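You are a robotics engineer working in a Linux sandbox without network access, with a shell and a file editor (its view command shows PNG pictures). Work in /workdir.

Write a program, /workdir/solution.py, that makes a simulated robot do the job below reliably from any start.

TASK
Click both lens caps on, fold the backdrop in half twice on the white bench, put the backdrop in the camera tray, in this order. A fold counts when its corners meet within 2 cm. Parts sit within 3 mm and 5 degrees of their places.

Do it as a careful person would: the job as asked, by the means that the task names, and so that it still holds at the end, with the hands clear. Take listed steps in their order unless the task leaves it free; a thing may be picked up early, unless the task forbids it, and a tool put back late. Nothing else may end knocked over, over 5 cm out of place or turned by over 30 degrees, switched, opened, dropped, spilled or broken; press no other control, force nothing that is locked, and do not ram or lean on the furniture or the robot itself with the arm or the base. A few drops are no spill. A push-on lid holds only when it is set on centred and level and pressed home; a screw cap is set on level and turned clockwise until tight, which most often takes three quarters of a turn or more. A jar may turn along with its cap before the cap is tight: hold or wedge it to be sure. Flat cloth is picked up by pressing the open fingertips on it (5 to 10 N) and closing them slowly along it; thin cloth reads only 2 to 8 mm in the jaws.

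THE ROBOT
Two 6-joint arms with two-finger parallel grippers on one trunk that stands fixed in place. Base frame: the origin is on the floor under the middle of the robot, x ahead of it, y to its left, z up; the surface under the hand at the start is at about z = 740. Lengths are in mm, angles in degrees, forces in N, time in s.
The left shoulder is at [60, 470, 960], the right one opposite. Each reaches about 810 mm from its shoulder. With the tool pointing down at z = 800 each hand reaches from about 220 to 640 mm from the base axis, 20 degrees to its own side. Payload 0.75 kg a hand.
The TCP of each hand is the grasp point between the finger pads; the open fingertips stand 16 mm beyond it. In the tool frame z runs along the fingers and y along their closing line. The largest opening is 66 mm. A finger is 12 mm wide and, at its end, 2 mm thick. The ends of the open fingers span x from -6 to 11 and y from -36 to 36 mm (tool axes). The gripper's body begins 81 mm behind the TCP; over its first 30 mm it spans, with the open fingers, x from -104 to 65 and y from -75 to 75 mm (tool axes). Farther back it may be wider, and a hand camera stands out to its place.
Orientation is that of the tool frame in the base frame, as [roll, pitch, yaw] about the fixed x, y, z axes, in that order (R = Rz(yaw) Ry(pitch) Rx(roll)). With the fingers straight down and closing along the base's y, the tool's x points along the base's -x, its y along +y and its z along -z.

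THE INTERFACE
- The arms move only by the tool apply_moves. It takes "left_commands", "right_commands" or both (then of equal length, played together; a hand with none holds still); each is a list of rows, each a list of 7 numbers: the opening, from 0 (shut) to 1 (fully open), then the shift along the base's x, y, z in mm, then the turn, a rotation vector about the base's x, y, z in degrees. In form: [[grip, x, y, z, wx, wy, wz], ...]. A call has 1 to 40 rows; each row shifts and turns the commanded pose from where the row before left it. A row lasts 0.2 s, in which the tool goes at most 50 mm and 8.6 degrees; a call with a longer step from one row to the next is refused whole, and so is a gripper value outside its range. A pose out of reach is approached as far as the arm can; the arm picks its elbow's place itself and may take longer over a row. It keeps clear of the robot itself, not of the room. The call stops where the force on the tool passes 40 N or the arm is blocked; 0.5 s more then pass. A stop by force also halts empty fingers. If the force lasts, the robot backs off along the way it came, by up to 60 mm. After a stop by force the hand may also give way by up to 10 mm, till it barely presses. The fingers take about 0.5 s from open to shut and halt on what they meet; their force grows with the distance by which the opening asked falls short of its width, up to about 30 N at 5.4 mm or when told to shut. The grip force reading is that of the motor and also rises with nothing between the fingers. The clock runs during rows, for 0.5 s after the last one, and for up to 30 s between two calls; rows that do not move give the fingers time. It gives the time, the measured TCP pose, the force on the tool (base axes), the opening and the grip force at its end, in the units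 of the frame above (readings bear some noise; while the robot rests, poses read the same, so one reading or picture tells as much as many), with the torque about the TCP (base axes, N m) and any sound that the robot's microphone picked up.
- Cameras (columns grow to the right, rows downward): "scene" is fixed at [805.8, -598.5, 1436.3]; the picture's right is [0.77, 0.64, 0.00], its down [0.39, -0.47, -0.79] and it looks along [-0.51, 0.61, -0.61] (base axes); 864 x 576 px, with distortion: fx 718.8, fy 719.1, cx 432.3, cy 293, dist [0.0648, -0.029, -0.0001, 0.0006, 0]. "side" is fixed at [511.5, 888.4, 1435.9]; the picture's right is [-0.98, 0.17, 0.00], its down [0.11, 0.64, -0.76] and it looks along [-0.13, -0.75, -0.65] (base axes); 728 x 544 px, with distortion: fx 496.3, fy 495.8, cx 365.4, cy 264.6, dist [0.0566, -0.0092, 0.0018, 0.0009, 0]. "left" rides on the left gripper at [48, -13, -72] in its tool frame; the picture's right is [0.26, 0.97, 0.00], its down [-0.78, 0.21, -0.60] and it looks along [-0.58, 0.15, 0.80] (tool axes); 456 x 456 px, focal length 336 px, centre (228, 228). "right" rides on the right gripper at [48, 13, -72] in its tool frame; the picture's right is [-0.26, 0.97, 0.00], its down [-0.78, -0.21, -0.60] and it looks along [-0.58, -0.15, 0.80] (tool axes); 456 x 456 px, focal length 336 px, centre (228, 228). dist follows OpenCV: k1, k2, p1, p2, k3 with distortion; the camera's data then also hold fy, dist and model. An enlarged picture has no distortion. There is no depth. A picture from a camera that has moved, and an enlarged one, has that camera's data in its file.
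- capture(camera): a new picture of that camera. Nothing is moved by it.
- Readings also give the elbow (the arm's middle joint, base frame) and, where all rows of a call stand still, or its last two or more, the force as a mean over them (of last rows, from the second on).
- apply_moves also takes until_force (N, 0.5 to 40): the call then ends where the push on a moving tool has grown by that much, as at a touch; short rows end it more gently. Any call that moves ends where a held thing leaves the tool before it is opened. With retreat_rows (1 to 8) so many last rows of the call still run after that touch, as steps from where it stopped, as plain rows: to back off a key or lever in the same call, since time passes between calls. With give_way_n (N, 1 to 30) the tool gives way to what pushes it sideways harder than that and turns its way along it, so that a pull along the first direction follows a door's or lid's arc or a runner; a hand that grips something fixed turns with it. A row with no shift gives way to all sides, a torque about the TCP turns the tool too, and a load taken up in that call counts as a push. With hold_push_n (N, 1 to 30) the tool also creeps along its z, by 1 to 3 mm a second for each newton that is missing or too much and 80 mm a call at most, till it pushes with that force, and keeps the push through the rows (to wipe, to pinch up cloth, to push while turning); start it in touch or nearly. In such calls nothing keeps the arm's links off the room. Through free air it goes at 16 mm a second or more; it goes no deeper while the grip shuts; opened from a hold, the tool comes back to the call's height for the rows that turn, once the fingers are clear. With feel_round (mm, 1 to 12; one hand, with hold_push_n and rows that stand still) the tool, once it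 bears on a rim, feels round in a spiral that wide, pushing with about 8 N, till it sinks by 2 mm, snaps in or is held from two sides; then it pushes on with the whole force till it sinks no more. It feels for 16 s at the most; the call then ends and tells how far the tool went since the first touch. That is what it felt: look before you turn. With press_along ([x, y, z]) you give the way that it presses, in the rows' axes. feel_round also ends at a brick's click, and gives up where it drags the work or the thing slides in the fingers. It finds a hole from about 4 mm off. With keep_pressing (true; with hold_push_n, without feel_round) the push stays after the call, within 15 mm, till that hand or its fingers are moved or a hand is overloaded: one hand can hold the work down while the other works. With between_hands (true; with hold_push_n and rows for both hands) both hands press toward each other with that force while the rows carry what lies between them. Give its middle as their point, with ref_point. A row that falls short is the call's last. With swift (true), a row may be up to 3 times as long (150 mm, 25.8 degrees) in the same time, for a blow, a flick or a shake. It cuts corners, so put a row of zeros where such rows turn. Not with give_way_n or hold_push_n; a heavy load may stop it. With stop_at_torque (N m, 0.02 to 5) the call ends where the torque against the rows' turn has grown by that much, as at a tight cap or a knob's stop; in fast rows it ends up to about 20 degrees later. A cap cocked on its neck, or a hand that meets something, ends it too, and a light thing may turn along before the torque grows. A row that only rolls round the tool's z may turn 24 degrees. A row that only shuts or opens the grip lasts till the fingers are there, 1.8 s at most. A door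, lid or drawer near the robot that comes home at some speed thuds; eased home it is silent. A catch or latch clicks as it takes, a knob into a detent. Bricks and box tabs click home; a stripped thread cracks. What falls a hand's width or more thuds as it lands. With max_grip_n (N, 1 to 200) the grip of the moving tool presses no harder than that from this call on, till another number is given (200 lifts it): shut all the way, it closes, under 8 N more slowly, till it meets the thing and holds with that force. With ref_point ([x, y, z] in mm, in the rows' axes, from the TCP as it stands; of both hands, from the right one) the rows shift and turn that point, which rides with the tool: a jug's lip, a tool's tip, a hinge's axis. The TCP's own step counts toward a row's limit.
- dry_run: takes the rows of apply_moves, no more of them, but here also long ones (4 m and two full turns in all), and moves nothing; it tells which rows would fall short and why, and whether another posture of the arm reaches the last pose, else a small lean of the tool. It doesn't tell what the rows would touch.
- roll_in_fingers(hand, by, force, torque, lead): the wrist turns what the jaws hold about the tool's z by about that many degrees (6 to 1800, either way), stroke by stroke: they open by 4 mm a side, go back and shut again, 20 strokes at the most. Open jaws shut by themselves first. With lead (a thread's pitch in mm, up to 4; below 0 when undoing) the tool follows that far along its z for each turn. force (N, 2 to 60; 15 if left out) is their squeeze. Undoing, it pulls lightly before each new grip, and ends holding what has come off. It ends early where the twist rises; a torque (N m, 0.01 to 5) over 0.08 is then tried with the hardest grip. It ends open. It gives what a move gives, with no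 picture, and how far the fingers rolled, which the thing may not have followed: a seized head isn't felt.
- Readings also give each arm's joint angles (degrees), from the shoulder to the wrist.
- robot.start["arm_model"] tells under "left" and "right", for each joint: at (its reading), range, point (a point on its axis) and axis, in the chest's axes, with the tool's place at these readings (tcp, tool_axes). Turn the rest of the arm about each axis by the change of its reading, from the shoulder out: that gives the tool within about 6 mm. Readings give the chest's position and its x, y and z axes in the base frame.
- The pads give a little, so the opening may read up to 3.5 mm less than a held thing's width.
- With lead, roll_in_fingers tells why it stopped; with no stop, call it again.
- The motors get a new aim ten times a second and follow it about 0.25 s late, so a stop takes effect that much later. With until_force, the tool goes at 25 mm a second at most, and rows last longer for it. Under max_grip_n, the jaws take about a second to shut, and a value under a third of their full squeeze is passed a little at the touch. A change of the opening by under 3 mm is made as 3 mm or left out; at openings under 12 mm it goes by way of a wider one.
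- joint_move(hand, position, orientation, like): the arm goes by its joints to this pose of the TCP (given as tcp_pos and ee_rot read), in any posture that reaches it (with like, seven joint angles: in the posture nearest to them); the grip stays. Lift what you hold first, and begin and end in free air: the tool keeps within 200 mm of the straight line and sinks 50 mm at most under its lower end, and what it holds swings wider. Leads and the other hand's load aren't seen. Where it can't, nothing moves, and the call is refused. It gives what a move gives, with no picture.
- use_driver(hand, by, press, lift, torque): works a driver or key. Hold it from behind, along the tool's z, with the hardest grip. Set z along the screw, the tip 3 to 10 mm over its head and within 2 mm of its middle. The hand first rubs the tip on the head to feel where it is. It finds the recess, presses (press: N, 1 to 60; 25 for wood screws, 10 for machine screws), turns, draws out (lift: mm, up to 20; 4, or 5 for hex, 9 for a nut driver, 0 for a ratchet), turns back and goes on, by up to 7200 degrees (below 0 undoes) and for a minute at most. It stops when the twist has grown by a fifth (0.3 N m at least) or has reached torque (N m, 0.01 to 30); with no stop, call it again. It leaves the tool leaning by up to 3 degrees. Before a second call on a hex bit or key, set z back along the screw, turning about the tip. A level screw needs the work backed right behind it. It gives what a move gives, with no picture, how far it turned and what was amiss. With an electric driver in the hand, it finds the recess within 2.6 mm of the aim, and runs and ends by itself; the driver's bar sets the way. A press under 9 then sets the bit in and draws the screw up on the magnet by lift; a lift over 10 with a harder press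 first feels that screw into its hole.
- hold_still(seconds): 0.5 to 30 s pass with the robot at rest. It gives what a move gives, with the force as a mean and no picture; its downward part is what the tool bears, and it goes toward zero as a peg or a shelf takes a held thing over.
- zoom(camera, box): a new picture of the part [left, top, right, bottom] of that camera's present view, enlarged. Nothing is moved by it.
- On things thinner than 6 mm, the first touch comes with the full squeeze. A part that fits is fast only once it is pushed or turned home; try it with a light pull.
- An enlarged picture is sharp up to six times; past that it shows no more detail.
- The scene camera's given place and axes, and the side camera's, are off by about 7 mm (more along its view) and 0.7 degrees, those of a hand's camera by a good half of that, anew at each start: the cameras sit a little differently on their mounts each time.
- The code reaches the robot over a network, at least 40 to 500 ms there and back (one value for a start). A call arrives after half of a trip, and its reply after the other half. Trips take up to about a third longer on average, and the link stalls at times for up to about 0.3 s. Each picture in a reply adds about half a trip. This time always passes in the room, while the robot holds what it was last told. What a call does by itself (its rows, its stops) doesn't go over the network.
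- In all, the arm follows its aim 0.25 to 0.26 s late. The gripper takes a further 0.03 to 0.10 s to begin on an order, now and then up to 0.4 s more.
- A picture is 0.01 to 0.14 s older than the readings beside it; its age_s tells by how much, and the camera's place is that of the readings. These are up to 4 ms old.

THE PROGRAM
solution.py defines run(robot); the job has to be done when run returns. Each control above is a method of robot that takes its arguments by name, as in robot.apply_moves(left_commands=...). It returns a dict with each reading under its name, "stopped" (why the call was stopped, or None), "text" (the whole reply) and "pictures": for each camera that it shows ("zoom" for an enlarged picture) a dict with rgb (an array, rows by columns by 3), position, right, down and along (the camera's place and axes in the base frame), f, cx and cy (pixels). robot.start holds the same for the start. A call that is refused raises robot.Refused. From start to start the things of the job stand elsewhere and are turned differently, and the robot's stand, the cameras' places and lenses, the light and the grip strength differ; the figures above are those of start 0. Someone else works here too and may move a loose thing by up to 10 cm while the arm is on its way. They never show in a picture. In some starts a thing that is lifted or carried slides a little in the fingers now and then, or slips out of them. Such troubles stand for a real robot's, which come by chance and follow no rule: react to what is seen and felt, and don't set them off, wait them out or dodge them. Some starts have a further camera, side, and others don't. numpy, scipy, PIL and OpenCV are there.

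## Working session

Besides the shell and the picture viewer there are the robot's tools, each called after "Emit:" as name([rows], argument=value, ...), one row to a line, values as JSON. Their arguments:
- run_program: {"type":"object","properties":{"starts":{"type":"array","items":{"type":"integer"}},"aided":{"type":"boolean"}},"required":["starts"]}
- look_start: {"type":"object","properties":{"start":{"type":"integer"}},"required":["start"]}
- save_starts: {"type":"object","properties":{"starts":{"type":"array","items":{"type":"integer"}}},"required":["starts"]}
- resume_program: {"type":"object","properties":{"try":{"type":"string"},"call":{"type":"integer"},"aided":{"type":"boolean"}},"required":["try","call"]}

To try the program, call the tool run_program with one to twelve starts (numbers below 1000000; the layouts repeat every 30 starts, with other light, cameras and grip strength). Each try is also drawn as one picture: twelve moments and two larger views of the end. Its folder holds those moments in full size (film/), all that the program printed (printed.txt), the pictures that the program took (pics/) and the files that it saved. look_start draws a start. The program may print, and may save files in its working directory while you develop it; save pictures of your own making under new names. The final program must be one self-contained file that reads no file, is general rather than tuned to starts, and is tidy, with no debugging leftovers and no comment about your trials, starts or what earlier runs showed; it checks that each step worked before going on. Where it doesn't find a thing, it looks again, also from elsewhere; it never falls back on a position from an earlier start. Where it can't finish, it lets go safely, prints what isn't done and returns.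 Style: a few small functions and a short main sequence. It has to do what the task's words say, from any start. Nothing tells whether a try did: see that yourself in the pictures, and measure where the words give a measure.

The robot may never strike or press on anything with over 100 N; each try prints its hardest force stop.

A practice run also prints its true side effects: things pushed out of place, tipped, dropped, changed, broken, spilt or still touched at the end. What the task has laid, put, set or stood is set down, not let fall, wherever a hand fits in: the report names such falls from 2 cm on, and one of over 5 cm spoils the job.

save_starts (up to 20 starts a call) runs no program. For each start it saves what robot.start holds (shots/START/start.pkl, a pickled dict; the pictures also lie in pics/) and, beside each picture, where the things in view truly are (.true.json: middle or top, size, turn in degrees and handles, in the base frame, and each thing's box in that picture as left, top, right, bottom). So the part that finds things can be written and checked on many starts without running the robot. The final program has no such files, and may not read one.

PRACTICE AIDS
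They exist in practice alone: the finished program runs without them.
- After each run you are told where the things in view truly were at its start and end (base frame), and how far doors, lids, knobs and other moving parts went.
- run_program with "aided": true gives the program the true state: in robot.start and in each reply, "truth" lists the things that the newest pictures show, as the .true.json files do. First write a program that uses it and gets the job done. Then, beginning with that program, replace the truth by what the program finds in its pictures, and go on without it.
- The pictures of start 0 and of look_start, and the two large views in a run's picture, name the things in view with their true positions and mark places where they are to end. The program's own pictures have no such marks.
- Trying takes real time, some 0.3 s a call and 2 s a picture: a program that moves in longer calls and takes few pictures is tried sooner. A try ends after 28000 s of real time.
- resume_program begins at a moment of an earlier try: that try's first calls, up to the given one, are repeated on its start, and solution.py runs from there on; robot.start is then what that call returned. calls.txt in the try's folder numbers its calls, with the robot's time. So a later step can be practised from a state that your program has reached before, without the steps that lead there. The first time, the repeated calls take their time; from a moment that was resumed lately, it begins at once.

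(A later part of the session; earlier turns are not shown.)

```bash
cd /workdir && wc dev/sol.py && cat dev/exp5.py && cat dev/wrap.py
```

```text
  906  5425 41381 dev/sol.py
from wrap import *
def experiment(rig,under,axes,variant):
    ahead,left,_=axes.T
    def rel(tag):
        c=T(rig); r=((c-(c[1]+c[2])/2)@axes)[:,:2]
        log('REL',tag,int(max(norm(a-b) for a in c for b in c).round()),r[0].round().astype(int).tolist(),(r[3]-r[0]).round().astype(int).tolist(),'lo',(((c[1]+c[2])/2-under)@axes)[:2].round().astype(int).tolist(),'h',((rig.pose('left').p-under)@axes).round().astype(int).tolist())
        return r[0],r[3],(r[0]+r[3])/2
    def hand(d,z=34,turn=0):
        p,R=rig.pose('left'); goal={'left':Pose(at(p+axes@np.r_[d,0],BENCH+z),rot(turn*UP)@R)}
        rig.move(goal,40,onward=True); rig.settle(goal,within=3,tries=1)
    def look(tag):
        save(tag,close_up(rig,'right',under+axes@[10,30,0],70))
    rel('P')
    sol.stroke(rig, under + axes @ (sol.overhang(rig, under, axes, 7) + [-11, 32, 0]), ahead)
    watch(rig,under); c0,c3,mid=rel('S')
    if variant=='push':
        hand([0,0],turn=-6); c0,c3,mid=rel('up')
        hand([0,-12-mid[1]]); c0,c3,mid=rel('push'); look('push')
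    else:
        bias=(rig.view('right') and 0)
        spot=under+axes@[max(c0[0]-6,12),c0[1]+20,0]; dy=-10-mid[1]
        g=rig.leaned('right',at(spot,BENCH+2),down(90+bearing(ahead)))
        rig.move({'right':Pose(g.p+60*UP,g.R)},opening=0); sol.touch(rig,{'right':g},0,3); rel('touch')
        rig.shift({'right':(dy-4)*left,'left':0.5*dy*left},40); rise(rig,['right'],BENCH+80)
        watch(rig,under); rel('drag'); look('drag')
        hand([0,0]); c0,c3,mid=rel('up')
    for share in (0.6,1):
        gap=share*(np.array([1,-2.5])-mid); hand([gap[0],gap[1]-0.65*gap[0]]); c0,c3,mid=rel('pull')
    look('end')
import sol, pickle, os
from sol import *
np.set_printoptions(precision=1,suppress=True,linewidth=220)
V={}; G={}
_f=None
def log(*a):
    global _f
    if _f is None: _f=open('log.txt','a')
    print(*a,file=_f,flush=True)
def last(rig): return getattr(rig,'reply',rig.robot.start)
def show(rig,tag,hs=HANDS):
    r=last(rig)
    for h in hs:
        a=rig.arms[h]; p=rig.pose(h)
        log(f"{r['t']:6.1f} {tag:9s} {h[0]} p{p.p} lag{a.tcp.p-a.aim.p} F{a.force} w{a.width}", *[l[:150] for l in r['text'].split('\n') if not l.startswith(('t:','left_','right_','chest','left joints','right joints','stops so'))])
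def truth(rig,name): return [t for t in last(rig).get('truth',[]) if t['name']==name]
def T(rig):
    for th in truth(rig,'backdrop'): return np.array(th['own_corners'])
def rp(rig,tag,th=-6):
    c=T(rig)
    if c is not None: log('REP',tag,int(max(norm(a-b) for a in c for b in c).round()),((c-(c[1]+c[2])/2)@rot(th*UP))[:,:2].round().astype(int).tolist(),'at',c[2].astype(int).tolist())
def img(v): return np.ascontiguousarray((np.clip(v.rgb,0,1.15)[...,::-1]*220).astype(np.uint8))
_n=[0]
def save(name,v,pts=()):
    im=img(v); _n[0]+=1
    for p in pts: cv2.drawMarker(im,tuple(int(round(x)) for x in np.clip(p if len(p)==2 else v.project(p),-999,9999)),(255,0,255),0,12)
    cv2.imwrite(f'p{_n[0]:02d}_{name}.png',im)
def snap(rig,tag,at_=(450,30,760),rad=300,cams=('scene',)):
    for c in cams:
        if not hasattr(rig,'whole'): rig.whole={}
        if c not in rig.whole: rig.errors.setdefault(c,np.zeros(12)); rig.whole[c]=rig.view(c)
        save(tag,rig.view(c,rig.box(rig.whole[c],np.array(at_,float),rad)))
class Count:
    def __init__(s,robot,n=0): s._r=robot; s.n=n; s.start=robot.start; s.Refused=robot.Refused
    def __getattr__(s,k):
        f=getattr(s._r,k)
        def g(**kw):
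            s.n+=1; r=f(**kw)
            extra=[l[:130] for l in r['text'].split('\n') if r.get('stopped') and 'stop' in l and not l.startswith('stops so') or 'out of reach' in l or 'heard' in l]
            if extra or r.get('stopped'): log(f"EVENT call {s.n} t {r.get('t')}", r.get('stopped'), *extra)
            return r
        return g
def start_no(): return int(os.getcwd().split('start')[-1].split('_')[0])
def check(name,rig,*extra):
    d={k:v for k,v in rig.__dict__.items() if k not in('robot',)}
    pickle.dump((rig.robot.n,d,extra),open(name+'.pkl','wb')); log('CHECK',name,rig.robot.n,'t',last(rig)['t'])
def restore(robot,path):
    n,d,extra=pickle.load(open('/workdir/runs/'+path+'.pkl','rb')); rig=Rig.__new__(Rig); rig.__dict__.update(d); rig.robot=Count(robot,n); G['rig']=rig; return (rig,)+tuple(extra)
def after(name):
    def deco(hook):
        f=getattr(sol,name)
        def g(*a,**k):
            r=f(*a,**k); hook(r,*a,**k); return r
        setattr(sol,name,g); return hook
    return deco
@after('adjust')
def _(r,sights,tips,marks): log('ADJ',{c:sum(v.camera==c for v,_,_ in sights) for c in CAMERAS},'gap med/max',np.median(r[2]).round(1),r[2].max().round(1))
@after('cloth_corners')
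def _(r,rig):
    c=T(rig); log('FOUR',sides(r).round(), '' if c is None else (np.array([x.p for x in r])-c)[:,:2].round().astype(int).tolist())
@after('outline_near')
def _(r,view,*a): G['view']=view
@after('farthest')
def _(r,*a): pass
@after('shut')
def _(r,rig,hands): show(rig,'shut',hands)
@after('pick_cap')
def _(r,rig,hand,lenses): log('PICK',r is not None,rig.arms[hand].width)
@after('press_cap')
def _(r,rig,*a): log('PRESS',r)
@after('match_corners')
def _(r,rig,*a): rp(rig,'matched'); show(rig,'matched',['left'])
@after('fold_first')
def _(r,rig,*a):
    c=T(rig)
    if c is not None: log('PAIR',(c[0]-c[3])[:2],(c[1]-c[2])[:2])
@after('fold_second')
def _(r,rig,*a): rp(rig,'folded'); snap(rig,'folded',(480,-70,745),170)
@after('stroke')
def _(r,rig,*a): rp(rig,'stroked')
@after('touch')
def _(r,rig,goals,*a): show(rig,'touch',list(goals))
@after('find_tray')
def _(r,view,f): log('TRAY',r and (r.p[:2],r.out[:2]))
@after('packet_corners')
def _(r,rig): save('packet',r[1],[c.p for c in r[0]]); log('PACKET',sides(r[0]).round())
@after('scoop')
def _(r,rig): rp(rig,'scooped'); log('W',rig.arms['left'].width,'aside',round(r))
@after('draw_into')
def _(r,rig,*a): rp(rig,'end',0); snap(rig,'end',(465,405,750),170)
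@after('is_packet')
def _(r,c): log('ISPACKET',r,sides(c).round())
@after('locate_tray')
def _(r,rig): save('tray',r[1])
@after('locate_lenses')
def _(r,rig): log('LENSES',r[0],np.array(r[1]).round(1).tolist())
def caps(rig): return [t['centre']+[t.get('tilt')] for t in truth(rig,'lens cap')]
@after('pick_cap')
def _(r,rig,*a): log('CAPS',caps(rig),'t',last(rig)['t'])
def full(robot,rig=None,first=0):
    rig=G['rig']=rig or Rig(Count(robot))
    names=['cal','capped','page','stowed']
    for n,(step,name) in enumerate(STEPS):
        if n<first: continue
        try: step(rig)
        except (Trouble,robot.Refused) as e:
            log('TROUBLE',name,e); snap(rig,'trouble'); sol.let_go(rig); return
        check(names[n],rig)
        if n==1: log('CAPS',caps(rig)); snap(rig,'capped',(480,-250,780),170)
    log('DONE')
@after('smooth')
def _(r,rig): check('flat',rig,r)
@after('fold_first')
def _(r,rig,*a): check('lay1',rig)
@after('overhang')
def _(r,rig,under,axes,least):
    c=T(rig); save('over',G['view'],[under,under+axes@r]); a=rig.arms['left']
    log('OVER',r[:2].round(),'' if c is None else ((c-c[2])@axes)[[0,3,1],:2].round().astype(int).tolist(),'hand',((rig.pose('left').p-under)@axes).round())
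@after('fold_first')
def _(r,rig,*a):
    pass
_mv=Rig.move
def mv(rig,goals,*a,**k):
    r=_mv(rig,goals,*a,**k)
    if G.get('trace'):
        c=T(rig); p=rig.pose('left').p
        log('MV',p.round(),'w',rig.arms['left'].width,'' if c is None else (c-p).round().astype(int).tolist(),'' if c is None else 'U%d'%round((c[0]+c[3]-c[1]-c[2])[1]/2))
        if G.get('film'): snap(rig,'draw',at(p,760)-[0,70,0],170)
    return r
Rig.move=mv
_di=sol.draw_into
def di(*a):
    G['trace']=True; _di(*a); G['trace']=False
sol.draw_into=di
_pl=Rig.play
def pl(rig,rows,**k):
    r=_pl(rig,rows,**k)
    if G.get('captrace'):
        a=rig.arms['right']; p=rig.pose('right'); t=rig.reply['text']
        near=sorted(caps(rig),key=lambda c:norm(np.array(c[:3])-p.p))[:1]
        log('PL',rig.robot.n,rig.reply['t'],p.p,'tilt',(rotvec(p.R@down().T))[:2],'lag',a.tcp.p-a.aim.p,'F',a.force,'w',a.width,near,*([l[:200] for l in t.split('\n') if not l.startswith(('t:','left_','right_','chest','left joints','right joints','stops so'))] if k else []))
    return r
Rig.play=pl
_pc=sol.press_cap
def pc(*a):
    G['captrace']=True; r=_pc(*a); G['captrace']=False; return r
sol.press_cap=pc
@after('find_caps')
def _(r,view,*a):
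    if G.get('captrace'): log('TOP',r)
_lc=sol.lower_corner
def lc(rig,guess):
    G['lc']=guess; r=_lc(rig,guess); G['lc']=None; return r
sol.lower_corner=lc
@after('find_corner')
def _(r,view,*a):
    if G.get('lc'):
        save('low',view,[G['lc'].p]+([r.p] if r else [])); c=T(G['rig'])
        log('LOW',r and (r.p-G['lc'].p)[:2].round(), '' if c is None else (c[1:3]-G['lc'].p).round().tolist())
_st=sol.stroke
def st(rig,*a): rp(rig,'prestroke'); _st(rig,*a)
sol.stroke=st
@after('slide_on')
def _(r,rig,*a): log('SLIDE',r)
@after('cap_grip')
def _(r,rig,hand,cap,*a): log('GRIP',r,cap[:2])
```

```bash
cd /workdir && sed -n 1,470p dev/sol.py
```

```text
"""Cap the stereo camera's lenses, fold the backdrop twice and lay it in the camera tray.

Lengths are in mm, angles in degrees. A pose is (place of the fingertips, tool axes).
"""
from collections import namedtuple
from dataclasses import dataclass, replace

import cv2
import numpy as np
from scipy import ndimage
from scipy.optimize import least_squares
from scipy.spatial.transform import Rotation

HANDS = ("left", "right")
CAMERAS = HANDS + ("scene",)
SIGN = {"left": 1.0, "right": -1.0}
UP = np.array([0.0, 0.0, 1.0])
BENCH = 740.0
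CLOTH = BENCH + 1.0
OPENING = 66.0
TIP = np.array([3.0, 0.0, 16.0])            # middle of the fingertips in the tool frame
WRIST, REACH = 216.0, 570.0                 # fingertips to wrist, and wrist to shoulder at the most
TIP_CORNER = np.array([8.0, 33.0, 16.0])    # the corner of an open fingertip that its camera sees

Pose = namedtuple("Pose", "p R")
Corner = namedtuple("Corner", "p out")


class Trouble(Exception):
    """A step that could not be finished."""


# ---------------------------------------------------------------- geometry

def norm(v):
    return np.linalg.norm(v, axis=-1)


def unit(v):
    return np.asarray(v, float) / norm(v)[..., None]


def rot(degrees):
    return cv2.Rodrigues(np.radians(np.asarray(degrees, float)))[0]


def rotvec(R):
    return Rotation.from_matrix(R).as_rotvec(degrees=True)


def at(xy, z):
    return np.array([xy[0], xy[1], z], float)


def bearing(v):
    return np.degrees(np.arctan2(v[1], v[0]))


def heading(yaw):
    return rot(yaw * UP)[:, 0]


def down(yaw=0.0, lean=0.0):
    """Fingers down, the camera looking toward yaw, the tips leaning that way."""
    return rot(yaw * UP) @ rot([0, -lean, 0]) @ np.diag([-1.0, 1.0, -1.0])


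# ---------------------------------------------------------------- robot and cameras

@dataclass
class View:
    """A white-balanced picture with its camera's pose and what that pose hangs on."""
    camera: str
    rgb: np.ndarray
    origin: np.ndarray
    axes: np.ndarray
    f: float
    centre: np.ndarray
    mount: Pose
    twists: np.ndarray

    def corrected(self, errors):
        """errors: six joint offsets, then the camera's turn and shift on its mount."""
        turn, shift = np.split(self.twists @ errors[:6], 2)
        p, R = self.mount
        return replace(self, origin=p + shift + rot(turn) @ (self.origin - p + R @ errors[9:]),
                       axes=self.axes @ (rot(turn) @ rot(R @ errors[6:9])).T)

    def project(self, points):
        q = (np.asarray(points) - self.origin) @ self.axes.T
        return self.centre + self.f * q[..., :2] / np.maximum(q[..., 2:], 1.0)

    def onto(self, pixels, z):
        """Where the pixels' rays meet the level z."""
        q = (np.asarray(pixels, float) - self.centre) / self.f
        rays = q @ self.axes[:2] + self.axes[2]
        return self.origin + rays * (z - self.origin[2]) / np.minimum(rays[..., 2:], -1e-3)


class Arm:
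    """One arm's last readings and the TCP pose that it was last told to take."""

    def __init__(self, hand, start):
        self.hand, self.model = hand, start["arm_model"][hand]
        self.chest = Pose(np.array(start["chest position"]), np.array(start["chest axes"]).T)
        self.shoulder = self.chest.p + self.chest.R @ self.model["point"][1]
        self.read(start)
        self.aim, self.opening = self.tcp, OPENING

    def read(self, reply):
        value = lambda name: np.array(reply[f"{self.hand}_{name}"], float)
        self.tcp = Pose(value("tcp_pos"), Rotation.from_euler("xyz", value("ee_rot"), degrees=True).as_matrix())
        self.force, self.width, self.joints = value("force"), float(value("width")), value("joint angles")
        (p, R), twists = self.chest, []
        for angle, zero, axis, point in zip(self.joints, *map(self.model.get, ("at", "axis", "point"))):
            if any(axis):
                axis, point = R @ axis, p + R @ point
                twists.append(np.r_[axis, np.radians(np.cross(axis, self.tcp.p - point))])
                Q = rot(axis * (angle - zero))
                p, R = point + Q @ (p - point), Q @ R
        self.twists = np.array(twists).T


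class Rig:
    """The robot, with poses and pictures corrected by the calibration."""

    def __init__(self, robot):
        self.robot = robot
        self.arms = {hand: Arm(hand, robot.start) for hand in HANDS}
        self.errors = {camera: np.zeros(12) for camera in CAMERAS}
        self.white, self.size, self.fingers = {}, {}, {}
        for camera, picture in robot.start["pictures"].items():
            level = picture["rgb"].min(axis=2)
            self.white[camera] = np.median(picture["rgb"][level >= np.percentile(level, 80)], axis=0)
            self.size[camera] = np.array(level.shape[::-1])

    def pose(self, hand):
        arm = self.arms[hand]
        turn, shift = np.split(arm.twists @ self.errors[hand][:6], 2)
        R = rot(turn) @ arm.tcp.R
        return Pose(arm.tcp.p + shift + R @ TIP, R)

    def reaches(self, hand, p, R):
        return norm(p - WRIST * R[:, 2] - self.arms[hand].shoulder) < REACH

    def leaned(self, hand, p, R):
        """The pose with the least lean, away from the shoulder, at which the arm reaches p."""
        axis = unit(np.cross(p - self.arms[hand].shoulder, UP))
        turns = (rot(axis * lean) @ R for lean in range(0, 60, 2))
        return Pose(p, next((Q for Q in turns if self.reaches(hand, p, Q)), R))

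    def raw_view(self, camera, box=None):
        box = np.r_[0, 0, self.size[camera]] if box is None else box
        shot = self.robot.zoom(camera=camera, box=[int(v) for v in box])["pictures"]["zoom"]
        arm = self.arms.get(camera)
        rgb = cv2.GaussianBlur((shot["rgb"] / self.white[camera]).astype(np.float32), (0, 0), 1.0)
        return View(camera, rgb, np.array(shot["position"]), np.array([shot[k] for k in ("right", "down", "along")]),
                    shot["f"], np.array([shot["cx"], shot["cy"]]) - 0.5,
                    arm.tcp if arm else Pose(np.array(shot["position"]), np.eye(3)),
                    arm.twists if arm else np.zeros((6, 6)))

    def view(self, camera, box=None):
        return self.raw_view(camera, box).corrected(self.errors[camera])

    def box(self, view, point, radius):
        """The part of a whole view that shows a ball round the point."""
        half = max(view.f * radius / norm(point - view.origin), self.size[view.camera].min() / 12)
        half = min(half, self.size[view.camera].min() / 2)
        middle = np.clip(view.project(point), half, self.size[view.camera] - half)
        return np.r_[middle - half, middle + half]

    def play(self, rows, **options):
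        """Run rows {hand: [[opening, shift, turn], ...]}; false if the robot stopped them."""
        for first in range(0, len(next(iter(rows.values()))), 40):
            part = {hand: np.array(r[first:first + 40], float) for hand, r in rows.items()}
            self.reply = self.robot.apply_moves(**options, **{
                f"{hand}_commands": (r / np.r_[OPENING, np.ones(6)]).tolist() for hand, r in part.items()})
            cut = self.reply["stopped"] or "out of reach" in self.reply["text"]
            for hand, arm in self.arms.items():
                arm.read(self.reply)
                for row in part.get(hand, []):
                    arm.opening, arm.aim = row[0], arm.tcp if cut else Pose(arm.aim.p + row[1:4], rot(row[4:]) @ arm.aim.R)
            if cut:
                return False
        return True

    def move(self, goals, speed=150.0, opening=None, onward=False, **options):
        """Take hands through poses {hand: pose or list}. onward keeps the aim's lead over the tool."""
        legs = {}
        for hand, poses in goals.items():
            arm, now = self.arms[hand], self.pose(hand)
            base = arm.aim if onward else arm.tcp
            aims = [arm.aim] + [Pose(base.p + (g.p - g.R @ TIP) - (now.p - now.R @ TIP), base.R @ now.R.T @ g.R)
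                                for g in (poses if isinstance(poses, list) else [poses])]
            legs[hand] = np.array([np.r_[b.p - a.p, rotvec(b.R @ a.R.T)] for a, b in zip(aims, aims[1:])])
        counts = np.max([np.maximum(norm(leg[:, :3]) / (0.2 * speed), norm(leg[:, 3:]) / 8.0)
                         for leg in legs.values()], axis=0).astype(int) + 1
        return self.play({hand: [np.r_[self.arms[hand].opening if opening is None else opening, step]
                                 for step in np.repeat(leg / counts[:, None], counts, axis=0)]
                          for hand, leg in legs.items()}, **options)

    def settle(self, goals, within=1.5, tries=3):
        """Take up what the soft joints lag behind the goals."""
        for _ in range(tries):
            off = {hand: goal for hand, goal in goals.items()
                   if max(norm(goal.p - self.pose(hand).p), 2 * norm(rotvec(goal.R @ self.pose(hand).R.T))) > within}
            if not off:
                break
            self.move(off, onward=True)

    def swing(self, hand, goal, wrist):
        """Go to a pose by the joints, with the three wrist joints near these angles."""
        arm, now = self.arms[hand], self.pose(hand)
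        like = np.r_[arm.joints[:4], wrist]
        arm.aim = Pose(arm.tcp.p + (goal.p - goal.R @ TIP) - (now.p - now.R @ TIP), arm.tcp.R @ now.R.T @ goal.R)
        self.reply = self.robot.joint_move(hand=hand, position=arm.aim.p.tolist(), like=like.tolist(),
                                           orientation=Rotation.from_matrix(arm.aim.R).as_euler("xyz", degrees=True).tolist())
        arm.read(self.reply)

    def shift(self, shifts, speed=60.0):
        """Shift the aims {hand: vector}."""
        count = int(max(norm(s) for s in shifts.values()) / (0.2 * speed)) + 1
        return self.play({hand: [np.r_[self.arms[hand].opening, s / count, 0, 0, 0]] * count
                          for hand, s in shifts.items()})

    def grip(self, hands, opening, rows=1):
        return self.play({hand: [np.r_[o, np.zeros(6)] for o in np.linspace(self.arms[hand].opening, opening, rows + 1)[1:]]
                          for hand in hands})


# ---------------------------------------------------------------- seeing

def green(view):
    r, g, b = np.moveaxis(view.rgb, 2, 0)
    return (g - np.maximum((r + b) / 2, np.maximum(r, b) - 0.05)) / (g + 0.05) > 0.125


def hidden(view):
    """Pixels beside the fingers, other dark things or the picture's border."""
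    mask = ndimage.binary_opening((view.rgb[..., 1] < 0.33) & ~green(view), iterations=2)
    return ndimage.binary_dilation(mask, iterations=4, border_value=1)


def contours(mask):
    found = cv2.findContours(mask.astype(np.uint8), cv2.RETR_EXTERNAL, cv2.CHAIN_APPROX_NONE)[0]
    return [c[:, 0] for c in found if len(c) > 20]


def area(points):
    return cv2.contourArea(np.float32(points[:, :2]))


def in_reach(point):
    return 200 < point[0] < 800 and abs(point[1]) < 650


def cloth_outline(views, z=CLOTH):
    """The outline of the largest green patch on the bench, pieced together from the views."""
    plan, origin = np.zeros((1600, 1000), np.uint8), np.array([0, -800])
    for view in views:
        for points in (view.onto(c, z) for c in contours(green(view))):
            if in_reach(points.mean(axis=0)):
                cv2.fillPoly(plan, [np.int32(np.round(points[:, :2] - origin))], 1)
    outline = max((c for c in contours(plan) if area(c) > 8000), key=area, default=None)
    return None if outline is None else np.c_[outline + origin, np.full(len(outline), z)]


def outer_corners(outline):
    """The four points of an outline that reach farthest along its diagonals, anticlockwise."""
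    yaw = (cv2.minAreaRect(np.float32(outline[:, :2]))[2] + 45) % 90 - 45
    ways = [heading(yaw + turn) for turn in (135, 225, 315, 45)]
    return [Corner(outline[np.argmax(outline @ way)], way) for way in ways]


def find_corner(view, guess, radius=50.0, edge=22.0):
    """The cloth corner near a guess, as the crossing of its two edges; None unless plainly seen."""
    best, covered = None, hidden(view)
    for pixels in contours(green(view)):
        points = view.onto(pixels, guess.p[2])
        reach = np.where(norm(points - guess.p) < radius, points @ guess.out, -np.inf)
        if np.isfinite(reach.max()) and (best is None or reach.max() > best[0]):
            best = reach.max(), np.roll(points, -reach.argmax(), axis=0), np.roll(pixels, -reach.argmax(), axis=0)
    if best is None:
        return None
    _, points, pixels = best
    lines, seen = [], ~covered[pixels[:, 1], pixels[:, 0]]
    for run, clear in ((points, seen), (points[::-1], seen[::-1])):
        far = norm(run - points[0])
        end = np.argmax((far > edge) | ~clear)
        part = run[:end][far[:end] > 3]
        if len(part) < 4 or far[end] < 0.6 * edge:
            return None
        middle = part.mean(axis=0)
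        way = np.linalg.svd(part - middle, full_matrices=False)[2][0]
        lines.append((middle, way * np.sign(way @ (middle - points[0]))))
    (a, u), (b, v) = lines
    if abs(u @ v) > 0.65:
        return None
    point = a + u * np.cross(b - a, v)[2] / np.cross(u, v)[2]
    return Corner(point, -unit(u + v)) if norm(point - points[0]) < 6 else None


def finger_pixels(views):
    """A hand camera's pixels that are dark in every view."""
    return ndimage.binary_opening(np.max([v.rgb[..., 1] + green(v) for v in views], axis=0) < 0.5)


def fingertips(view, fingers):
    """The corners of the open fingertips, as (point, pixel)."""
    labels, found = ndimage.label(fingers)[0], []
    for side in (-1, 1):
        corner = TIP_CORNER * [1, side, 1]
        points = view.mount.p + np.array([corner, corner + [1, -0.8 * side, 0], corner + [0, 8 * side, -25]]) @ view.mount.R.T
        pixel, beyond, shank = view.project(points)
        spots = np.argwhere(labels > 0)[:, ::-1]
        finger = labels[tuple(spots[norm(spots - shank).argmin()][::-1])]
        spots = np.argwhere(labels == finger)[:, ::-1]
        spots, way = spots[norm(spots - pixel) < 70], unit(beyond - pixel)
        reach = spots @ way
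        found.append((points[0], spots[reach > reach.max() - 1].mean(axis=0) + 1.5 * way))
    return found


# ---------------------------------------------------------------- calibration

# Where the hands look at the cloth from: back and aside of its middle, height, inward yaw.
SURVEY = ((130, 170, 300, 45), (40, 240, 240, 85), (170, 170, 200, 15), (30, 150, 130, 10))


def adjust(sights, tips, marks):
    """Fit every camera's errors and the marks' places to sights (view, mark number, pixel)."""
    spread = np.r_[np.tile(np.r_[0.8, 0.8, 0.8, 1.8, 1.8, 1.8, [0.35] * 3, [6.0] * 3], 2),
                   [1.0] * 6, [0.6] * 3, [7.0] * 3, np.tile([40.0, 40.0, 0.7], len(marks))]

    def unpack(x):
        x = x * spread
        return dict(zip(CAMERAS, x[:36].reshape(3, 12))), marks + x[36:].reshape(-1, 3)

    def misfit(x):
        errors, places = unpack(x)
        gaps = [(v.corrected(errors[v.camera]).project(places[i]) - pixel) * 500 / v.f for v, i, pixel in sights]
        gaps += [v.corrected(np.r_[np.zeros(6), errors[v.camera][6:]]).project(p) - pixel for v, p, pixel in tips]
        return np.concatenate([g / (1 + g @ g / 9) ** 0.25 for g in gaps] + [x])

    fit = least_squares(misfit, np.zeros(len(spread)), max_nfev=40)
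    return unpack(fit.x) + (norm(fit.fun[:-len(spread)].reshape(-1, 2)),)


def match_marks(rig, views, tips, corners):
    """Correct the cameras by the corners that the views share; true if they then agree."""
    for radius in (70, 25):
        sights = []
        for raw in views:
            view = raw.corrected(rig.errors[raw.camera])
            found = [find_corner(view, corner, radius) for corner in corners]
            sights += [(raw, i, view.project(c.p)) for i, c in enumerate(found) if c]
        rig.errors, places, gaps = adjust(sights, tips, np.array([at(c.p, CLOTH) for c in corners]))
        corners = [Corner(p, c.out) for p, c in zip(places, corners)]
    return np.median(gaps) < 1.5 and all(sum(v.camera == hand for v, _, _ in sights) >= 5 for hand in HANDS)


def calibrate(rig):
    """Find the arms' and cameras' errors from the cloth's corners, seen from several sides."""
    whole = rig.raw_view("scene")
    outline = cloth_outline([whole])
    for _ in range(3):
        if outline is None:
            outline = np.array([c.p for c in cloth_corners(rig)])
        middle = outline.mean(axis=0)
        views = [rig.raw_view("scene", rig.box(whole, middle, 1.1 * norm(outline - middle).max()))]
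        seen = cloth_outline(views)
        corners = [find_corner(views[0], c) or c for c in outer_corners(outline if seen is None else seen)]
        for back, aside, height, yaw in SURVEY:
            rig.move({h: Pose(middle + [-back, SIGN[h] * aside, height], down(-SIGN[h] * yaw)) for h in HANDS}, 220, OPENING)
            rig.grip(HANDS, OPENING)
            views += [rig.raw_view(hand) for hand in HANDS]
        tips = []
        for hand in HANDS:
            own = [view for view in views if view.camera == hand]
            rig.fingers[hand] = finger_pixels(own)
            tips += [(own[0], *tip) for tip in fingertips(own[0], rig.fingers[hand])]
        if match_marks(rig, views, tips, corners):
            return
        outline = None
    raise Trouble("the cameras' views of the backdrop do not agree")


# ---------------------------------------------------------------- lens caps

CAP_RADIUS, CAP_HEIGHT = 20.3, 15.0
GLASS_RADIUS, GLASS = 13.5, BENCH + 86.0


def red(view):
    r, g, b = np.moveaxis(view.rgb, 2, 0)
    return (r - np.maximum(g, b)) / (r + 0.05) > 0.17


def blue(view):
    r, g, b = np.moveaxis(view.rgb, 2, 0)
    return (b - r) / (b + 0.08) > 0.24


def fit_round(view, pixels, radius, height, top, play):
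    """The middle of the top of an upright round thing with this outline; its top lies about play off top."""
    if len(pixels) < 15:
        return None
    pixels = pixels[::len(pixels) // 100 + 1]
    guess = view.onto(pixels, top).mean(axis=0)
    grain = 0.3 + norm(guess - view.origin) / view.f

    def misfit(x):
        a, b = (view.onto(pixels, z)[:, :2] - x[:2] for z in (x[2], x[2] - height))
        share = np.clip(np.sum(a * (a - b), axis=1) / norm(a - b) ** 2, 0, 1)
        gaps = (norm(a + share[:, None] * (b - a)) - x[3]) / grain
        return np.r_[gaps / (1 + gaps ** 2) ** 0.25, (x[2] - top) / play, (x[3] - radius) / grain * 2]

    fit = least_squares(misfit, np.r_[guess, radius], max_nfev=30)
    good = view.onto(pixels, fit.x[2])[abs(fit.fun[:-2]) < 1]
    fits = len(good) > 0.7 * len(pixels) and area(good) > radius ** 2 and norm(fit.fun[-2:]) < 4
    return fit.x[:3] if fits and in_reach(fit.x) else None


def find_caps(view, top=BENCH + CAP_HEIGHT, play=2.0):
    clear = ~ndimage.binary_dilation((view.rgb[..., 0] < 0.4) & ~red(view), iterations=3, border_value=1)
    found = [fit_round(view, c[clear[c[:, 1], c[:, 0]]], CAP_RADIUS, CAP_HEIGHT, top, play) for c in contours(red(view))]
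    return [p for p in found if p is not None]


def find_lenses(view, play=2.0):
    found = [fit_round(view, c, GLASS_RADIUS, 0.1, GLASS, play) for c in contours(blue(view))]
    return [p for p in found if p is not None]


def nearest(points, guess, within):
    return min((p for p in points if norm((p - guess)[:2]) < within), key=lambda p: norm(p - guess), default=None)


def cap_grip(rig, hand, cap, low, tall):
    """The hand's yaw and lean, in reach, that keep it farthest from the low and the tall things round a cap."""
    def room(grip):
        yaw, lean = grip
        ahead, aside = heading(yaw)[:2], heading(yaw + 90)[:2]
        tips = cap[:2] + np.outer([-36, -25, 25, 36], aside)
        bulk = cap[:2] - 1.5 * lean * ahead + np.r_[np.outer([-65, -35, 35, 65], aside), np.outer([-45, -80], ahead)]
        gaps = [norm(p[:2] - tips).min() - 6 for p in low] + [norm(p[:2] - bulk).min() - 45 for p in tall]
        return min(gaps + [25]) - 0.05 * abs(yaw) - 2 * lean

    grips = [(yaw, lean) for yaw in range(-90, 91, 10) for lean in range(0, 31, 3)
             if rig.reaches(hand, at(cap, GLASS + 20), down(yaw, lean))]
    if not grips:
        raise Trouble("a lens cap is out of reach")
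    return max(grips, key=room)


def close_up(rig, hand, point, radius):
    return rig.view(hand, rig.box(rig.view(hand), point, radius))


def lower(rig, goals, heights, speed=30.0):
    """Come down over the goals in stages: joints that keep their direction keep their lag, so it can be taken up."""
    for stage, height in enumerate(heights):
        rig.move({hand: Pose(g.p + height * UP, g.R) for hand, g in goals.items()}, speed, onward=stage > 0)


def rise(rig, hands, z, speed=100.0):
    rig.move({h: Pose(at(rig.pose(h).p, max(z, rig.pose(h).p[2])), rig.pose(h).R) for h in hands}, speed)


def search(rig, find, count):
```

```bash
cd /workdir && sed -n 470,906p dev/sol.py
```

```text
def search(rig, find, count):
    """Look over the bench with the hand cameras, from one place after another, till so many things are found."""
    found = []
    for x, y, yaw in ((330, 250, 0), (330, 130, 0), (430, 300, 0), (380, 170, 50), (400, 350, -50)):
        rig.move({h: Pose(np.array([x, SIGN[h] * y, BENCH + 240]), down(SIGN[h] * yaw, -10)) for h in HANDS},
                 speed=200, opening=OPENING)
        for hand in HANDS[::-1]:
            found += [p for p in find(rig.view(hand)) if nearest(found, p, 30) is None]
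            if len(found) >= count:
                return found
    return found


def locate_lenses(rig):
    """The hand that is to cap the lenses, and their places as that hand sees them, the nearer one first."""
    lenses = sorted(search(rig, find_lenses, 2), key=lambda p: p[0])
    if len(lenses) != 2:
        raise Trouble("the two lenses were not found")
    hand = min(HANDS, key=lambda h: norm(rig.arms[h].shoulder - lenses[0]))
    for i, lens in enumerate(lenses):
        rig.move({hand: Pose(lens + 35 * UP, down())})
        seen = nearest(find_lenses(close_up(rig, hand, lens, 35)), lens, 20)
        lenses[i] = lens if seen is None else seen
    return hand, lenses


def pick_cap(rig, hand, lenses):
    """Take a loose cap from the bench; the pose in which it was taken, or None if the hand came up empty."""
    def loose(view):
        return [p for p in find_caps(view) if nearest(lenses, p, 450) is not None
                and nearest(lenses, view.onto(view.project(p), GLASS), 25) is None]

    caps = search(rig, loose, 1)
    if not caps:
        raise Trouble("no loose lens cap was found")
    cap = min(caps, key=lambda p: norm(p - lenses[0]))
    rig.move({hand: rig.leaned(hand, cap + [-10, 0, 150], down())})
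    view = rig.view(hand)
    others = [view.onto(c[::4], BENCH + 8) for c in contours(green(view) | red(view))]
    cap = nearest(loose(view), cap, 120)
    if cap is None:
        return None
    R = down(*cap_grip(rig, hand, cap, [p for points in others for p in points if norm(p - cap) > 35], lenses))
    rig.move({hand: [Pose(at(cap, GLASS + 40), R), Pose(at(cap, BENCH + 35), R)]}, speed=100)
    cap = nearest(find_caps(close_up(rig, hand, cap, 40)), cap, 15)
    if cap is not None:
        lower(rig, {hand: Pose(at(cap, BENCH + 3), R)}, (20, 12, 0), speed=20)
        rig.grip([hand], 0, rows=4)
    rise(rig, [hand], GLASS + 50)
    return Pose(at(cap, BENCH + 3), R) if cap is not None and holds_cap(rig, hand) else None


def holds_cap(rig, hand):
    return abs(rig.arms[hand].width - 2 * CAP_RADIUS) < 4


def slide_on(rig, hand, lens, R):
    """Lower the held cap over a lens; true once it is centred and has passed the rim."""
    rig.move({hand: Pose(lens + 60 * UP, R)}, speed=100)
    lower(rig, {hand: Pose(lens, R)}, (32,))
    tips = rig.pose(hand).p
    top = nearest(find_caps(close_up(rig, hand, tips + 10 * UP, 35), tips[2] + 10, 5.0), tips, 15)
    if top is None:
        return False
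    goal = lens + CAP_HEIGHT * UP - (top - tips)
    for _ in range(6):      # the same way down gives the same lag, so each pass takes up what the last one missed
        rig.move({hand: [Pose(goal + height * UP, R) for height in (44, 4)]}, 45, onward=True)
        p = rig.pose(hand).p
        if norm((p - goal)[:2]) < 2:
            rig.shift({hand: (goal[2] - 9 - p[2]) * UP}, 30)
            miss = rig.pose(hand).p - goal
            return norm(miss[:2]) < 3 and miss[2] < -5
    return False


def press_cap(rig, hand, lens, taken):
    """Set the held cap on a lens, level as it was taken, and press it home; true if it clicked."""
    R = rot((90 - bearing(taken.R[:, 1])) * UP) @ taken.R
    for _ in range(4):
        if holds_cap(rig, hand) and slide_on(rig, hand, lens, R):
            plumb = rig.arms[hand].tcp.R @ rig.pose(hand).R.T @ -UP
            rig.play({hand: [np.zeros(7)] * 8}, hold_push_n=22, feel_round=2, press_along=plumb.tolist())
            return "snap" in rig.reply["text"]
    return False


def cap_lenses(rig):
    hand, lenses = locate_lenses(rig)
    for lens in lenses:
        for _ in range(4):
            place = pick_cap(rig, hand, lenses)
            clicked = place is not None and press_cap(rig, hand, lens, place)
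            if not clicked and holds_cap(rig, hand):
                rise(rig, [hand], GLASS + 50)
                rig.move({hand: [Pose(at(place.p, GLASS + 45), place.R), Pose(place.p + 20 * UP, place.R)]}, speed=100)
                lower(rig, {hand: place}, (10, -2), speed=20)
            rig.grip([hand], 56, rows=2)
            rise(rig, [hand], GLASS + 50, speed=60)
            if clicked and nearest(find_caps(close_up(rig, hand, lens, 40), GLASS + 2, 4.0), lens, 4) is not None:
                break
        else:
            raise Trouble("a lens cap would not click on")


# ---------------------------------------------------------------- backdrop

WIDTH, DEPTH = 400.0, 338.0                 # the backdrop drawn taut
PACKET = np.array([192.0, 165.0] * 2)       # its sides when folded twice
WORK = np.array([455.0, 25.0, CLOTH])       # the part of the bench that both hands reach
DIAGONALS = np.array([[-1, 1, 0], [-1, -1, 0], [1, -1, 0], [1, 1, 0]])
FLAT = WORK + DIAGONALS * [DEPTH / 2, WIDTH / 2, 0]
SLANT = -6.0                                # of the first fold, so that the left hand reaches its far end
# Laying the hanging cloth down: ahead of the place of release, height, speed, tilts of the hands.
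LAY = ((90, 190, 80, (15, 0)), (205, 175, 80, (40, 35)), (190, 155, 40, (45, 32)),
       (120, 125, 80, (50, 30)), (25, 45, 80, (55, 30)), (0, 25, 80, (55, 30)))
# Turning the strip's left half over like a page: share of the way, ahead, height, roll, tilt, yaw.
PAGE = ((0.12, 40, 62, 45, 62, 0), (0.30, 110, 89, 80, 71, 0), (0.50, 150, 98, 110, 75, -5),
        (0.72, 130, 86, 140, 75, -15), (0.87, 80, 60, 160, 68, -22), (0.925, 30, 40, 165, 60, -25))
# Steering the page's corner home: how far ahead and left it is to reach, and from how far ahead it shows.
MATCH = (((25, 10, 0), 10), ((25, 10, 0), 5), ((8, -4, 0), 5), ((10, 0, 0), -15))


def tilted(yaw, tilt, roll=90):
    """Fingers tilted toward yaw and rolled about their length; at 90 one is above the other."""
    return rot(yaw * UP) @ rot([0, -tilt, 0]) @ down(roll)


def outline_near(view, point, radius):
    """The plainly seen points of the cloth's outline round a point."""
    covered = hidden(view)
    points = np.concatenate([view.onto(c[~covered[c[:, 1], c[:, 0]]], point[2]) for c in contours(green(view))]
                            + [np.zeros((0, 3))])
    return points[norm(points - point) < radius]


def find_edge(view, guess):
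    """The point of the cloth's edge that is level with a guess; None unless plainly seen."""
    points = outline_near(view, guess.p, 40) - guess.p
    along = np.cross(UP, guess.out)
    if len(points) < 15:
        return None
    slope, offset = np.polyfit(points @ along, points @ guess.out, 1)
    return Corner(guess.p + offset * guess.out, unit(guess.out - slope * along))


def farthest(points, way, otherwise):
    return points[np.argmax(points @ way)] if len(points) else otherwise


def cloth_corners(rig):
    """The cloth's corners, anticlockwise from the near left one."""
    for back, aside in ((120, 185), (60, 280), (150, 90)):
        rig.move({h: Pose(WORK + [-back, SIGN[h] * aside, 230], down(0, -12)) for h in HANDS}, 200, OPENING)
        views = {camera: rig.view(camera) for camera in CAMERAS}
        outline = cloth_outline(views.values())
        if outline is not None:
            return [find_corner(views[hand], corner, 25, 30) or corner
                    for corner, hand in zip(outer_corners(outline), ("left", "right", "right", "left"))]
    raise Trouble("the backdrop was not found")


def sides(corners):
    return np.array([norm(a.p - b.p) for a, b in zip(corners, corners[1:] + corners[:1])])


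def touch(rig, goals, opening, depth):
    """Set the fingertips down at the goals, softly, and lean on them by depth."""
    rig.move({h: Pose(g.p + 25 * UP, g.R) for h, g in goals.items()}, 80, opening)
    for height, speed in ((18, 30), (9, 30), (-depth, 18)):
        rig.move({h: Pose(g.p + height * UP, g.R) for h, g in goals.items()}, speed, onward=True)


def shut(rig, hands):
    if not rig.grip(hands, 0, rows=6):
        rig.grip(hands, 0, rows=4)


def holds_cloth(rig, hand):
    return rig.arms[hand].opening == 0 and rig.arms[hand].width > 1.0


def draw_apart(rig, corners, pair):
    """Press on two opposite corners with the shut fingertips and draw them apart till the cloth is taut."""
    pair = dict(zip(HANDS, pair))
    starts = {h: rig.leaned(h, corners[i].p - 32 * corners[i].out, down()) for h, i in pair.items()}
    rig.move({h: Pose(g.p + 70 * UP, g.R) for h, g in starts.items()}, opening=0)
    touch(rig, starts, 0, 3)
    pull = unit(FLAT[pair["left"]] - FLAT[pair["right"]])
    ends = {h: FLAT[i] - 32 * unit(DIAGONALS[i]) + 15 * SIGN[h] * pull for h, i in pair.items()}
    rig.move({h: rig.leaned(h, at(p, rig.pose(h).p[2]), down()) for h, p in ends.items()}, 70, onward=True)
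    rise(rig, HANDS, BENCH + 70)


def smooth(rig):
    """Draw the backdrop out flat; its corners."""
    corners = cloth_corners(rig)
    for share in (0.945, 0.935, 0.92):
        for pair in ((0, 2), (3, 1)):
            draw_apart(rig, corners, pair)
            corners = cloth_corners(rig)
        if all(sides(corners) > share * np.array([WIDTH, DEPTH, WIDTH, DEPTH])):
            return corners
    raise Trouble("the backdrop could not be drawn flat")


def pinch_edges(rig, edges):
    """Pinch the cloth up just inside a point of its edge with each hand, closing along that edge."""
    for attempt in range(3):
        def grips(height):
            return {h: Pose(e.p - (9 + 2 * attempt) * e.out + height * UP, down(bearing(-e.out))) for h, e in edges.items()}

        rig.move(grips(70), opening=OPENING)
        edges = {h: Corner((find_edge(rig.view(h), e) or e).p, e.out) for h, e in edges.items()}
        touch(rig, grips(0), 48, 6 + 2 * attempt)
        shut(rig, list(edges))
        rise(rig, list(edges), BENCH + 40, speed=60)
        edges = {h: e for h, e in edges.items() if not holds_cloth(rig, h)}
        if not edges:
            return
    raise Trouble("the backdrop could not be pinched up")


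def fold_first(rig, corners):
    """Lift the flat cloth by its middle line and lay it down doubled; both hands keep hold of the crease."""
    c = [corner.p for corner in corners]
    pinch_edges(rig, {h: Corner((near + far) / 2, SIGN[h] * unit(np.cross(UP, far - near)))
                      for h, near, far in zip(HANDS, c[:2], c[:1:-1])})
    rise(rig, HANDS, BENCH + 190, 80)
    turn = rot(SLANT * UP)
    for ahead, height, speed, tilts in LAY:
        rig.move({h: rig.leaned(h, WORK + [-20, 6, height - 1] + turn @ [ahead, SIGN[h] * (WIDTH / 2 - 6), 0],
                                turn @ rot([0, -tilt, 0]) @ down(-SIGN[h] * 90)) for h, tilt in zip(HANDS, tilts)}, speed)
        if not all(holds_cloth(rig, h) for h in HANDS):
            raise Trouble("the backdrop slipped during the first fold")


def stroke(rig, end, way):
    """Stroke the cloth out toward a corner with the right hand, to take out its wrinkles."""
    end = rig.leaned("right", at(end, BENCH + 3), down(100))
    start = Pose(end.p - 44 * way, end.R)
    rig.move({"right": Pose(start.p + 80 * UP, start.R)}, opening=0)
    touch(rig, {"right": start}, 0, 3)
    rig.shift({"right": end.p - start.p}, 40)
    rise(rig, ["right"], BENCH + 80)


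def watch(rig, corner):
    """Put the right hand where its camera looks at the corner, clear of the cloth that is turned over."""
    rig.move({"right": rig.leaned("right", corner + [30, -105, 150], down(100, 5))}, opening=OPENING)


def lower_corner(rig, guess):
    """Where the strip's two right corners lie together; they are stroked out if they don't."""
    for _ in range(3):
        watch(rig, guess.p)
        corner = find_corner(close_up(rig, "right", guess.p, 70), guess, 22)
        if corner is not None:
            return corner.p
        stroke(rig, guess.p - 15 * guess.out, unit(at(guess.p - rig.pose("left").p, 0)))
    raise Trouble("the corners of the first fold do not meet")


def overhang(rig, under, axes, least):
    """How far the upper half reaches ahead and to the left of the corner under it; it shows from least ahead."""
    middle = under + axes @ [20, 20, 0]
    points = outline_near(close_up(rig, "right", middle, 70), middle, 65)
    ahead, left, _ = ((points - under) @ axes).T
    if not any(ahead > least):
        raise Trouble("the free corner of the second fold was not seen")
    end = left[ahead > least].min()
    return np.array([ahead[left < end + 22].max(), end, 0])


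def match_corners(rig, under, axes):
    """Steer the held half till its free corner lies on the one under it, as the right hand's camera sees them."""
    ahead, left, _ = axes.T
    stroke(rig, under + axes @ (overhang(rig, under, axes, 7) + [-11, 32, 0]), ahead)
    watch(rig, under)
    p, R = rig.pose("left")
    rig.move({"left": Pose(at(p, BENCH + 34), R)}, 40, onward=True)
    under = farthest(outline_near(close_up(rig, "right", under, 70), under, 35), 0.4 * ahead - left, under)
    for aim, least in MATCH:
        gap = np.minimum(aim - overhang(rig, under, axes, least), 0)
        if norm(gap) > 4:
            p, R = rig.pose("left")
            goal = {"left": Pose(at(p + axes @ gap - 0.65 * gap[0] * left, BENCH + 34), R)}
            rig.move(goal, 40, onward=True)
            rig.settle(goal, within=3, tries=1)


def fold_second(rig):
    """Let go with the right hand, and carry the left end of the crease over to where it was."""
    start, end = (at(rig.pose(h).p, CLOTH + 1) for h in HANDS)
    left = unit(start - end)
    ahead = np.cross(left, UP)
    rig.grip(["right"], 30, rows=2)
    rise(rig, ["right"], BENCH + 140)
    under = lower_corner(rig, Corner(end + 138 * ahead + 4 * left, unit(ahead - left)))
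    for share, out, height, roll, tilt, yaw in PAGE:
        p = at(start + share * (end - start) + out * ahead, BENCH + height)
        rig.move({"left": Pose(p, tilted(bearing(ahead) + yaw, tilt, -90 - roll))}, 100)
        if not holds_cloth(rig, "left"):
            raise Trouble("the backdrop slipped during the second fold")
    match_corners(rig, under, np.c_[ahead, left, UP])
    rig.grip(["left"], 18, rows=3)
    p, R = rig.pose("left")
    rig.move({"left": [Pose(p - 45 * R[:, 2], R), Pose(p - 45 * R[:, 2] + 80 * UP, R)]}, 80)


def packet_corners(rig):
    """The folded cloth's corners, and the right hand's view of it."""
    for ahead, aside, yaw in ((-5, -215, 70), (-120, -150, 20), (-60, -100, 70)):
        rig.move({"right": Pose(WORK + [ahead, aside, 240], down(yaw, -5))}, opening=OPENING)
        view = rig.view("right")
        outline = cloth_outline([view], BENCH + 5)
        if outline is not None:
            return outer_corners(outline), view
    raise Trouble("the folded backdrop was not found")


def is_packet(corners):
    """Whether an outline with these corners is a quarter of the backdrop, with no layer standing out."""
    return all(abs(sides(corners) - PACKET) < 25)


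def fold_backdrop(rig):
    fold_first(rig, smooth(rig))
    fold_second(rig)
    rig.swing("left", Pose(WORK + [-75, 125, 230], down(-30)), (0, 80, 0))
    if not is_packet(packet_corners(rig)[0]):
        raise Trouble("the folds came out uneven")


# ---------------------------------------------------------------- tray

TRAY, RIM = 260.0, BENCH + 35.0
SKEW = 12.0                                 # of the scooping fingers from square to the crease
# Working the lower finger in under the packet: inward, and along its crease.
SLICES = ((18, 10), (20, 60), (18, -50))
# Drawing the packet over the rim: the hand's way past the tray's middle, its height and tilt.
DRAW = ((-305, 62, 50), (-197, 70, 46), (-127, 68, 45), (-67, 62, 45), (-17, 50, 45), (23, 40, 38), (50, 29, 32))


def find_tray(view, fingers):
    """The middle of a dark square of the tray's size, and the direction of its left side."""
    dark = (view.rgb.max(axis=2) < 0.66) & ~ndimage.binary_dilation(fingers, iterations=4)
    for pixels in contours(ndimage.binary_opening(dark, iterations=3)):
        middle, size, yaw = cv2.minAreaRect(np.float32(view.onto(pixels, RIM)[:, :2]))
        if max(abs(np.array(size) - TRAY)) < 25:
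            return Corner(at(middle, BENCH), heading((yaw + 45) % 90 + 45))
    return None


def locate_tray(rig):
    """The tray and the left hand's view of it."""
    for x, y, yaw in ((400, 405, 0), (420, 340, 30), (380, 500, -20), (380, 250, 0)):
        rig.move({"left": Pose(np.array([x, y, BENCH + 300]), down(yaw, -15))}, 200, OPENING)
        view = rig.view("left")
        tray = find_tray(view, rig.fingers["left"])
        if tray is not None:
            return tray, view
    raise Trouble("the camera tray was not found")


def scoop(rig):
    """Take all the packet's layers by their crease; how far the hand is from the packet's middle along it."""
    for _ in range(3):
        corners, view = packet_corners(rig)
        along = unit(corners[0].p - corners[3].p)
        way = np.cross(UP, along)
        guess = Corner(corners[3].p + 65 * along, -way)
        R = tilted(bearing(way) + SKEW, 56)
        start = Pose(at((find_edge(view, guess) or guess).p - 12 * way + 14 * heading(bearing(way) + SKEW), BENCH + 20), R)
        rig.move({"right": Pose(WORK + [-125, -355, 250], down())})
        rig.move({"left": Pose(start.p + 70 * UP, R)}, opening=44)
        touch(rig, {"left": start}, 44, 2)
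        ease = max(rig.pose("left").p[2] - start.p[2], 0)
        for i, (inward, aside) in enumerate(SLICES):
            rig.shift({"left": inward * way + aside * along + ease * UP * (i == 0)}, 40)
        shut(rig, ["left"])
        if rig.arms["left"].width > 2.7:
            return (rig.pose("left").p - corners[3].p) @ along - PACKET[1] / 2
        rig.grip(["left"], 44, rows=3)
        rig.move({"left": [Pose(start.p - 15 * way + height * UP, R) for height in (5, 150)]}, 60)
    raise Trouble("the folded backdrop could not be picked up")


def draw_into(rig, tray, aside):
    """Draw the held packet low over the bench and the rim, so that it trails flat, and let go."""
    yaw = bearing(-tray.out) + SKEW
    lane = tray.p + (aside - 5) * np.cross(UP, tray.out)
    for past, height, tilt in DRAW:
        rig.move({"left": Pose(lane + past * tray.out + height * UP, tilted(yaw, tilt))}, 60)
        if not holds_cloth(rig, "left"):
            raise Trouble("the backdrop slipped on the way to the tray")
    rig.grip(["left"], 50, rows=3)
    p = rig.pose("left").p + 8 * tray.out + 3 * UP
    rig.move({"left": [Pose(p, tilted(yaw, 25)), Pose(p, tilted(yaw - 10, 15)), Pose(p + 130 * UP, tilted(yaw - 15, 15))]}, 60, 56)


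def stow(rig):
    tray, _ = locate_tray(rig)
    draw_into(rig, tray, scoop(rig))
    tray, view = locate_tray(rig)
    outline = cloth_outline([view], BENCH + 8)
    if outline is None or abs((outline - tray.p) @ rot(bearing(tray.out) * UP))[:, :2].max() > TRAY / 2:
        raise Trouble("the backdrop does not lie inside the tray")
    if not is_packet(outer_corners(outline)):
        raise Trouble("the folds shifted on the way to the tray")


# ---------------------------------------------------------------- the job

STEPS = ((calibrate, "calibrating"), (cap_lenses, "capping the lenses"),
         (fold_backdrop, "folding the backdrop"), (stow, "putting the backdrop in the tray"))


def let_go(rig):
    """Lower whatever is held onto what lies below, open the fingers and lift the hands clear."""
    for hand in HANDS:
        if rig.arms[hand].opening == 0 and rig.arms[hand].width > 1.0:
            p, R = rig.pose(hand)
            rig.move({hand: Pose(at(p, BENCH + 5), R)}, 25, until_force=12)
        rig.grip([hand], 50, rows=3)
        rise(rig, [hand], BENCH + 200)


def run(robot):
    rig = Rig(robot)
    for number, (step, _) in enumerate(STEPS):
        try:
            step(rig)
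        except (Trouble, robot.Refused) as trouble:
            print(f"Stopped because {trouble}. Not done: {', '.join(name for _, name in STEPS[number:])}.")
            let_go(rig)
            return
    print("The lens caps are on, and the backdrop lies folded in the camera tray.")
```

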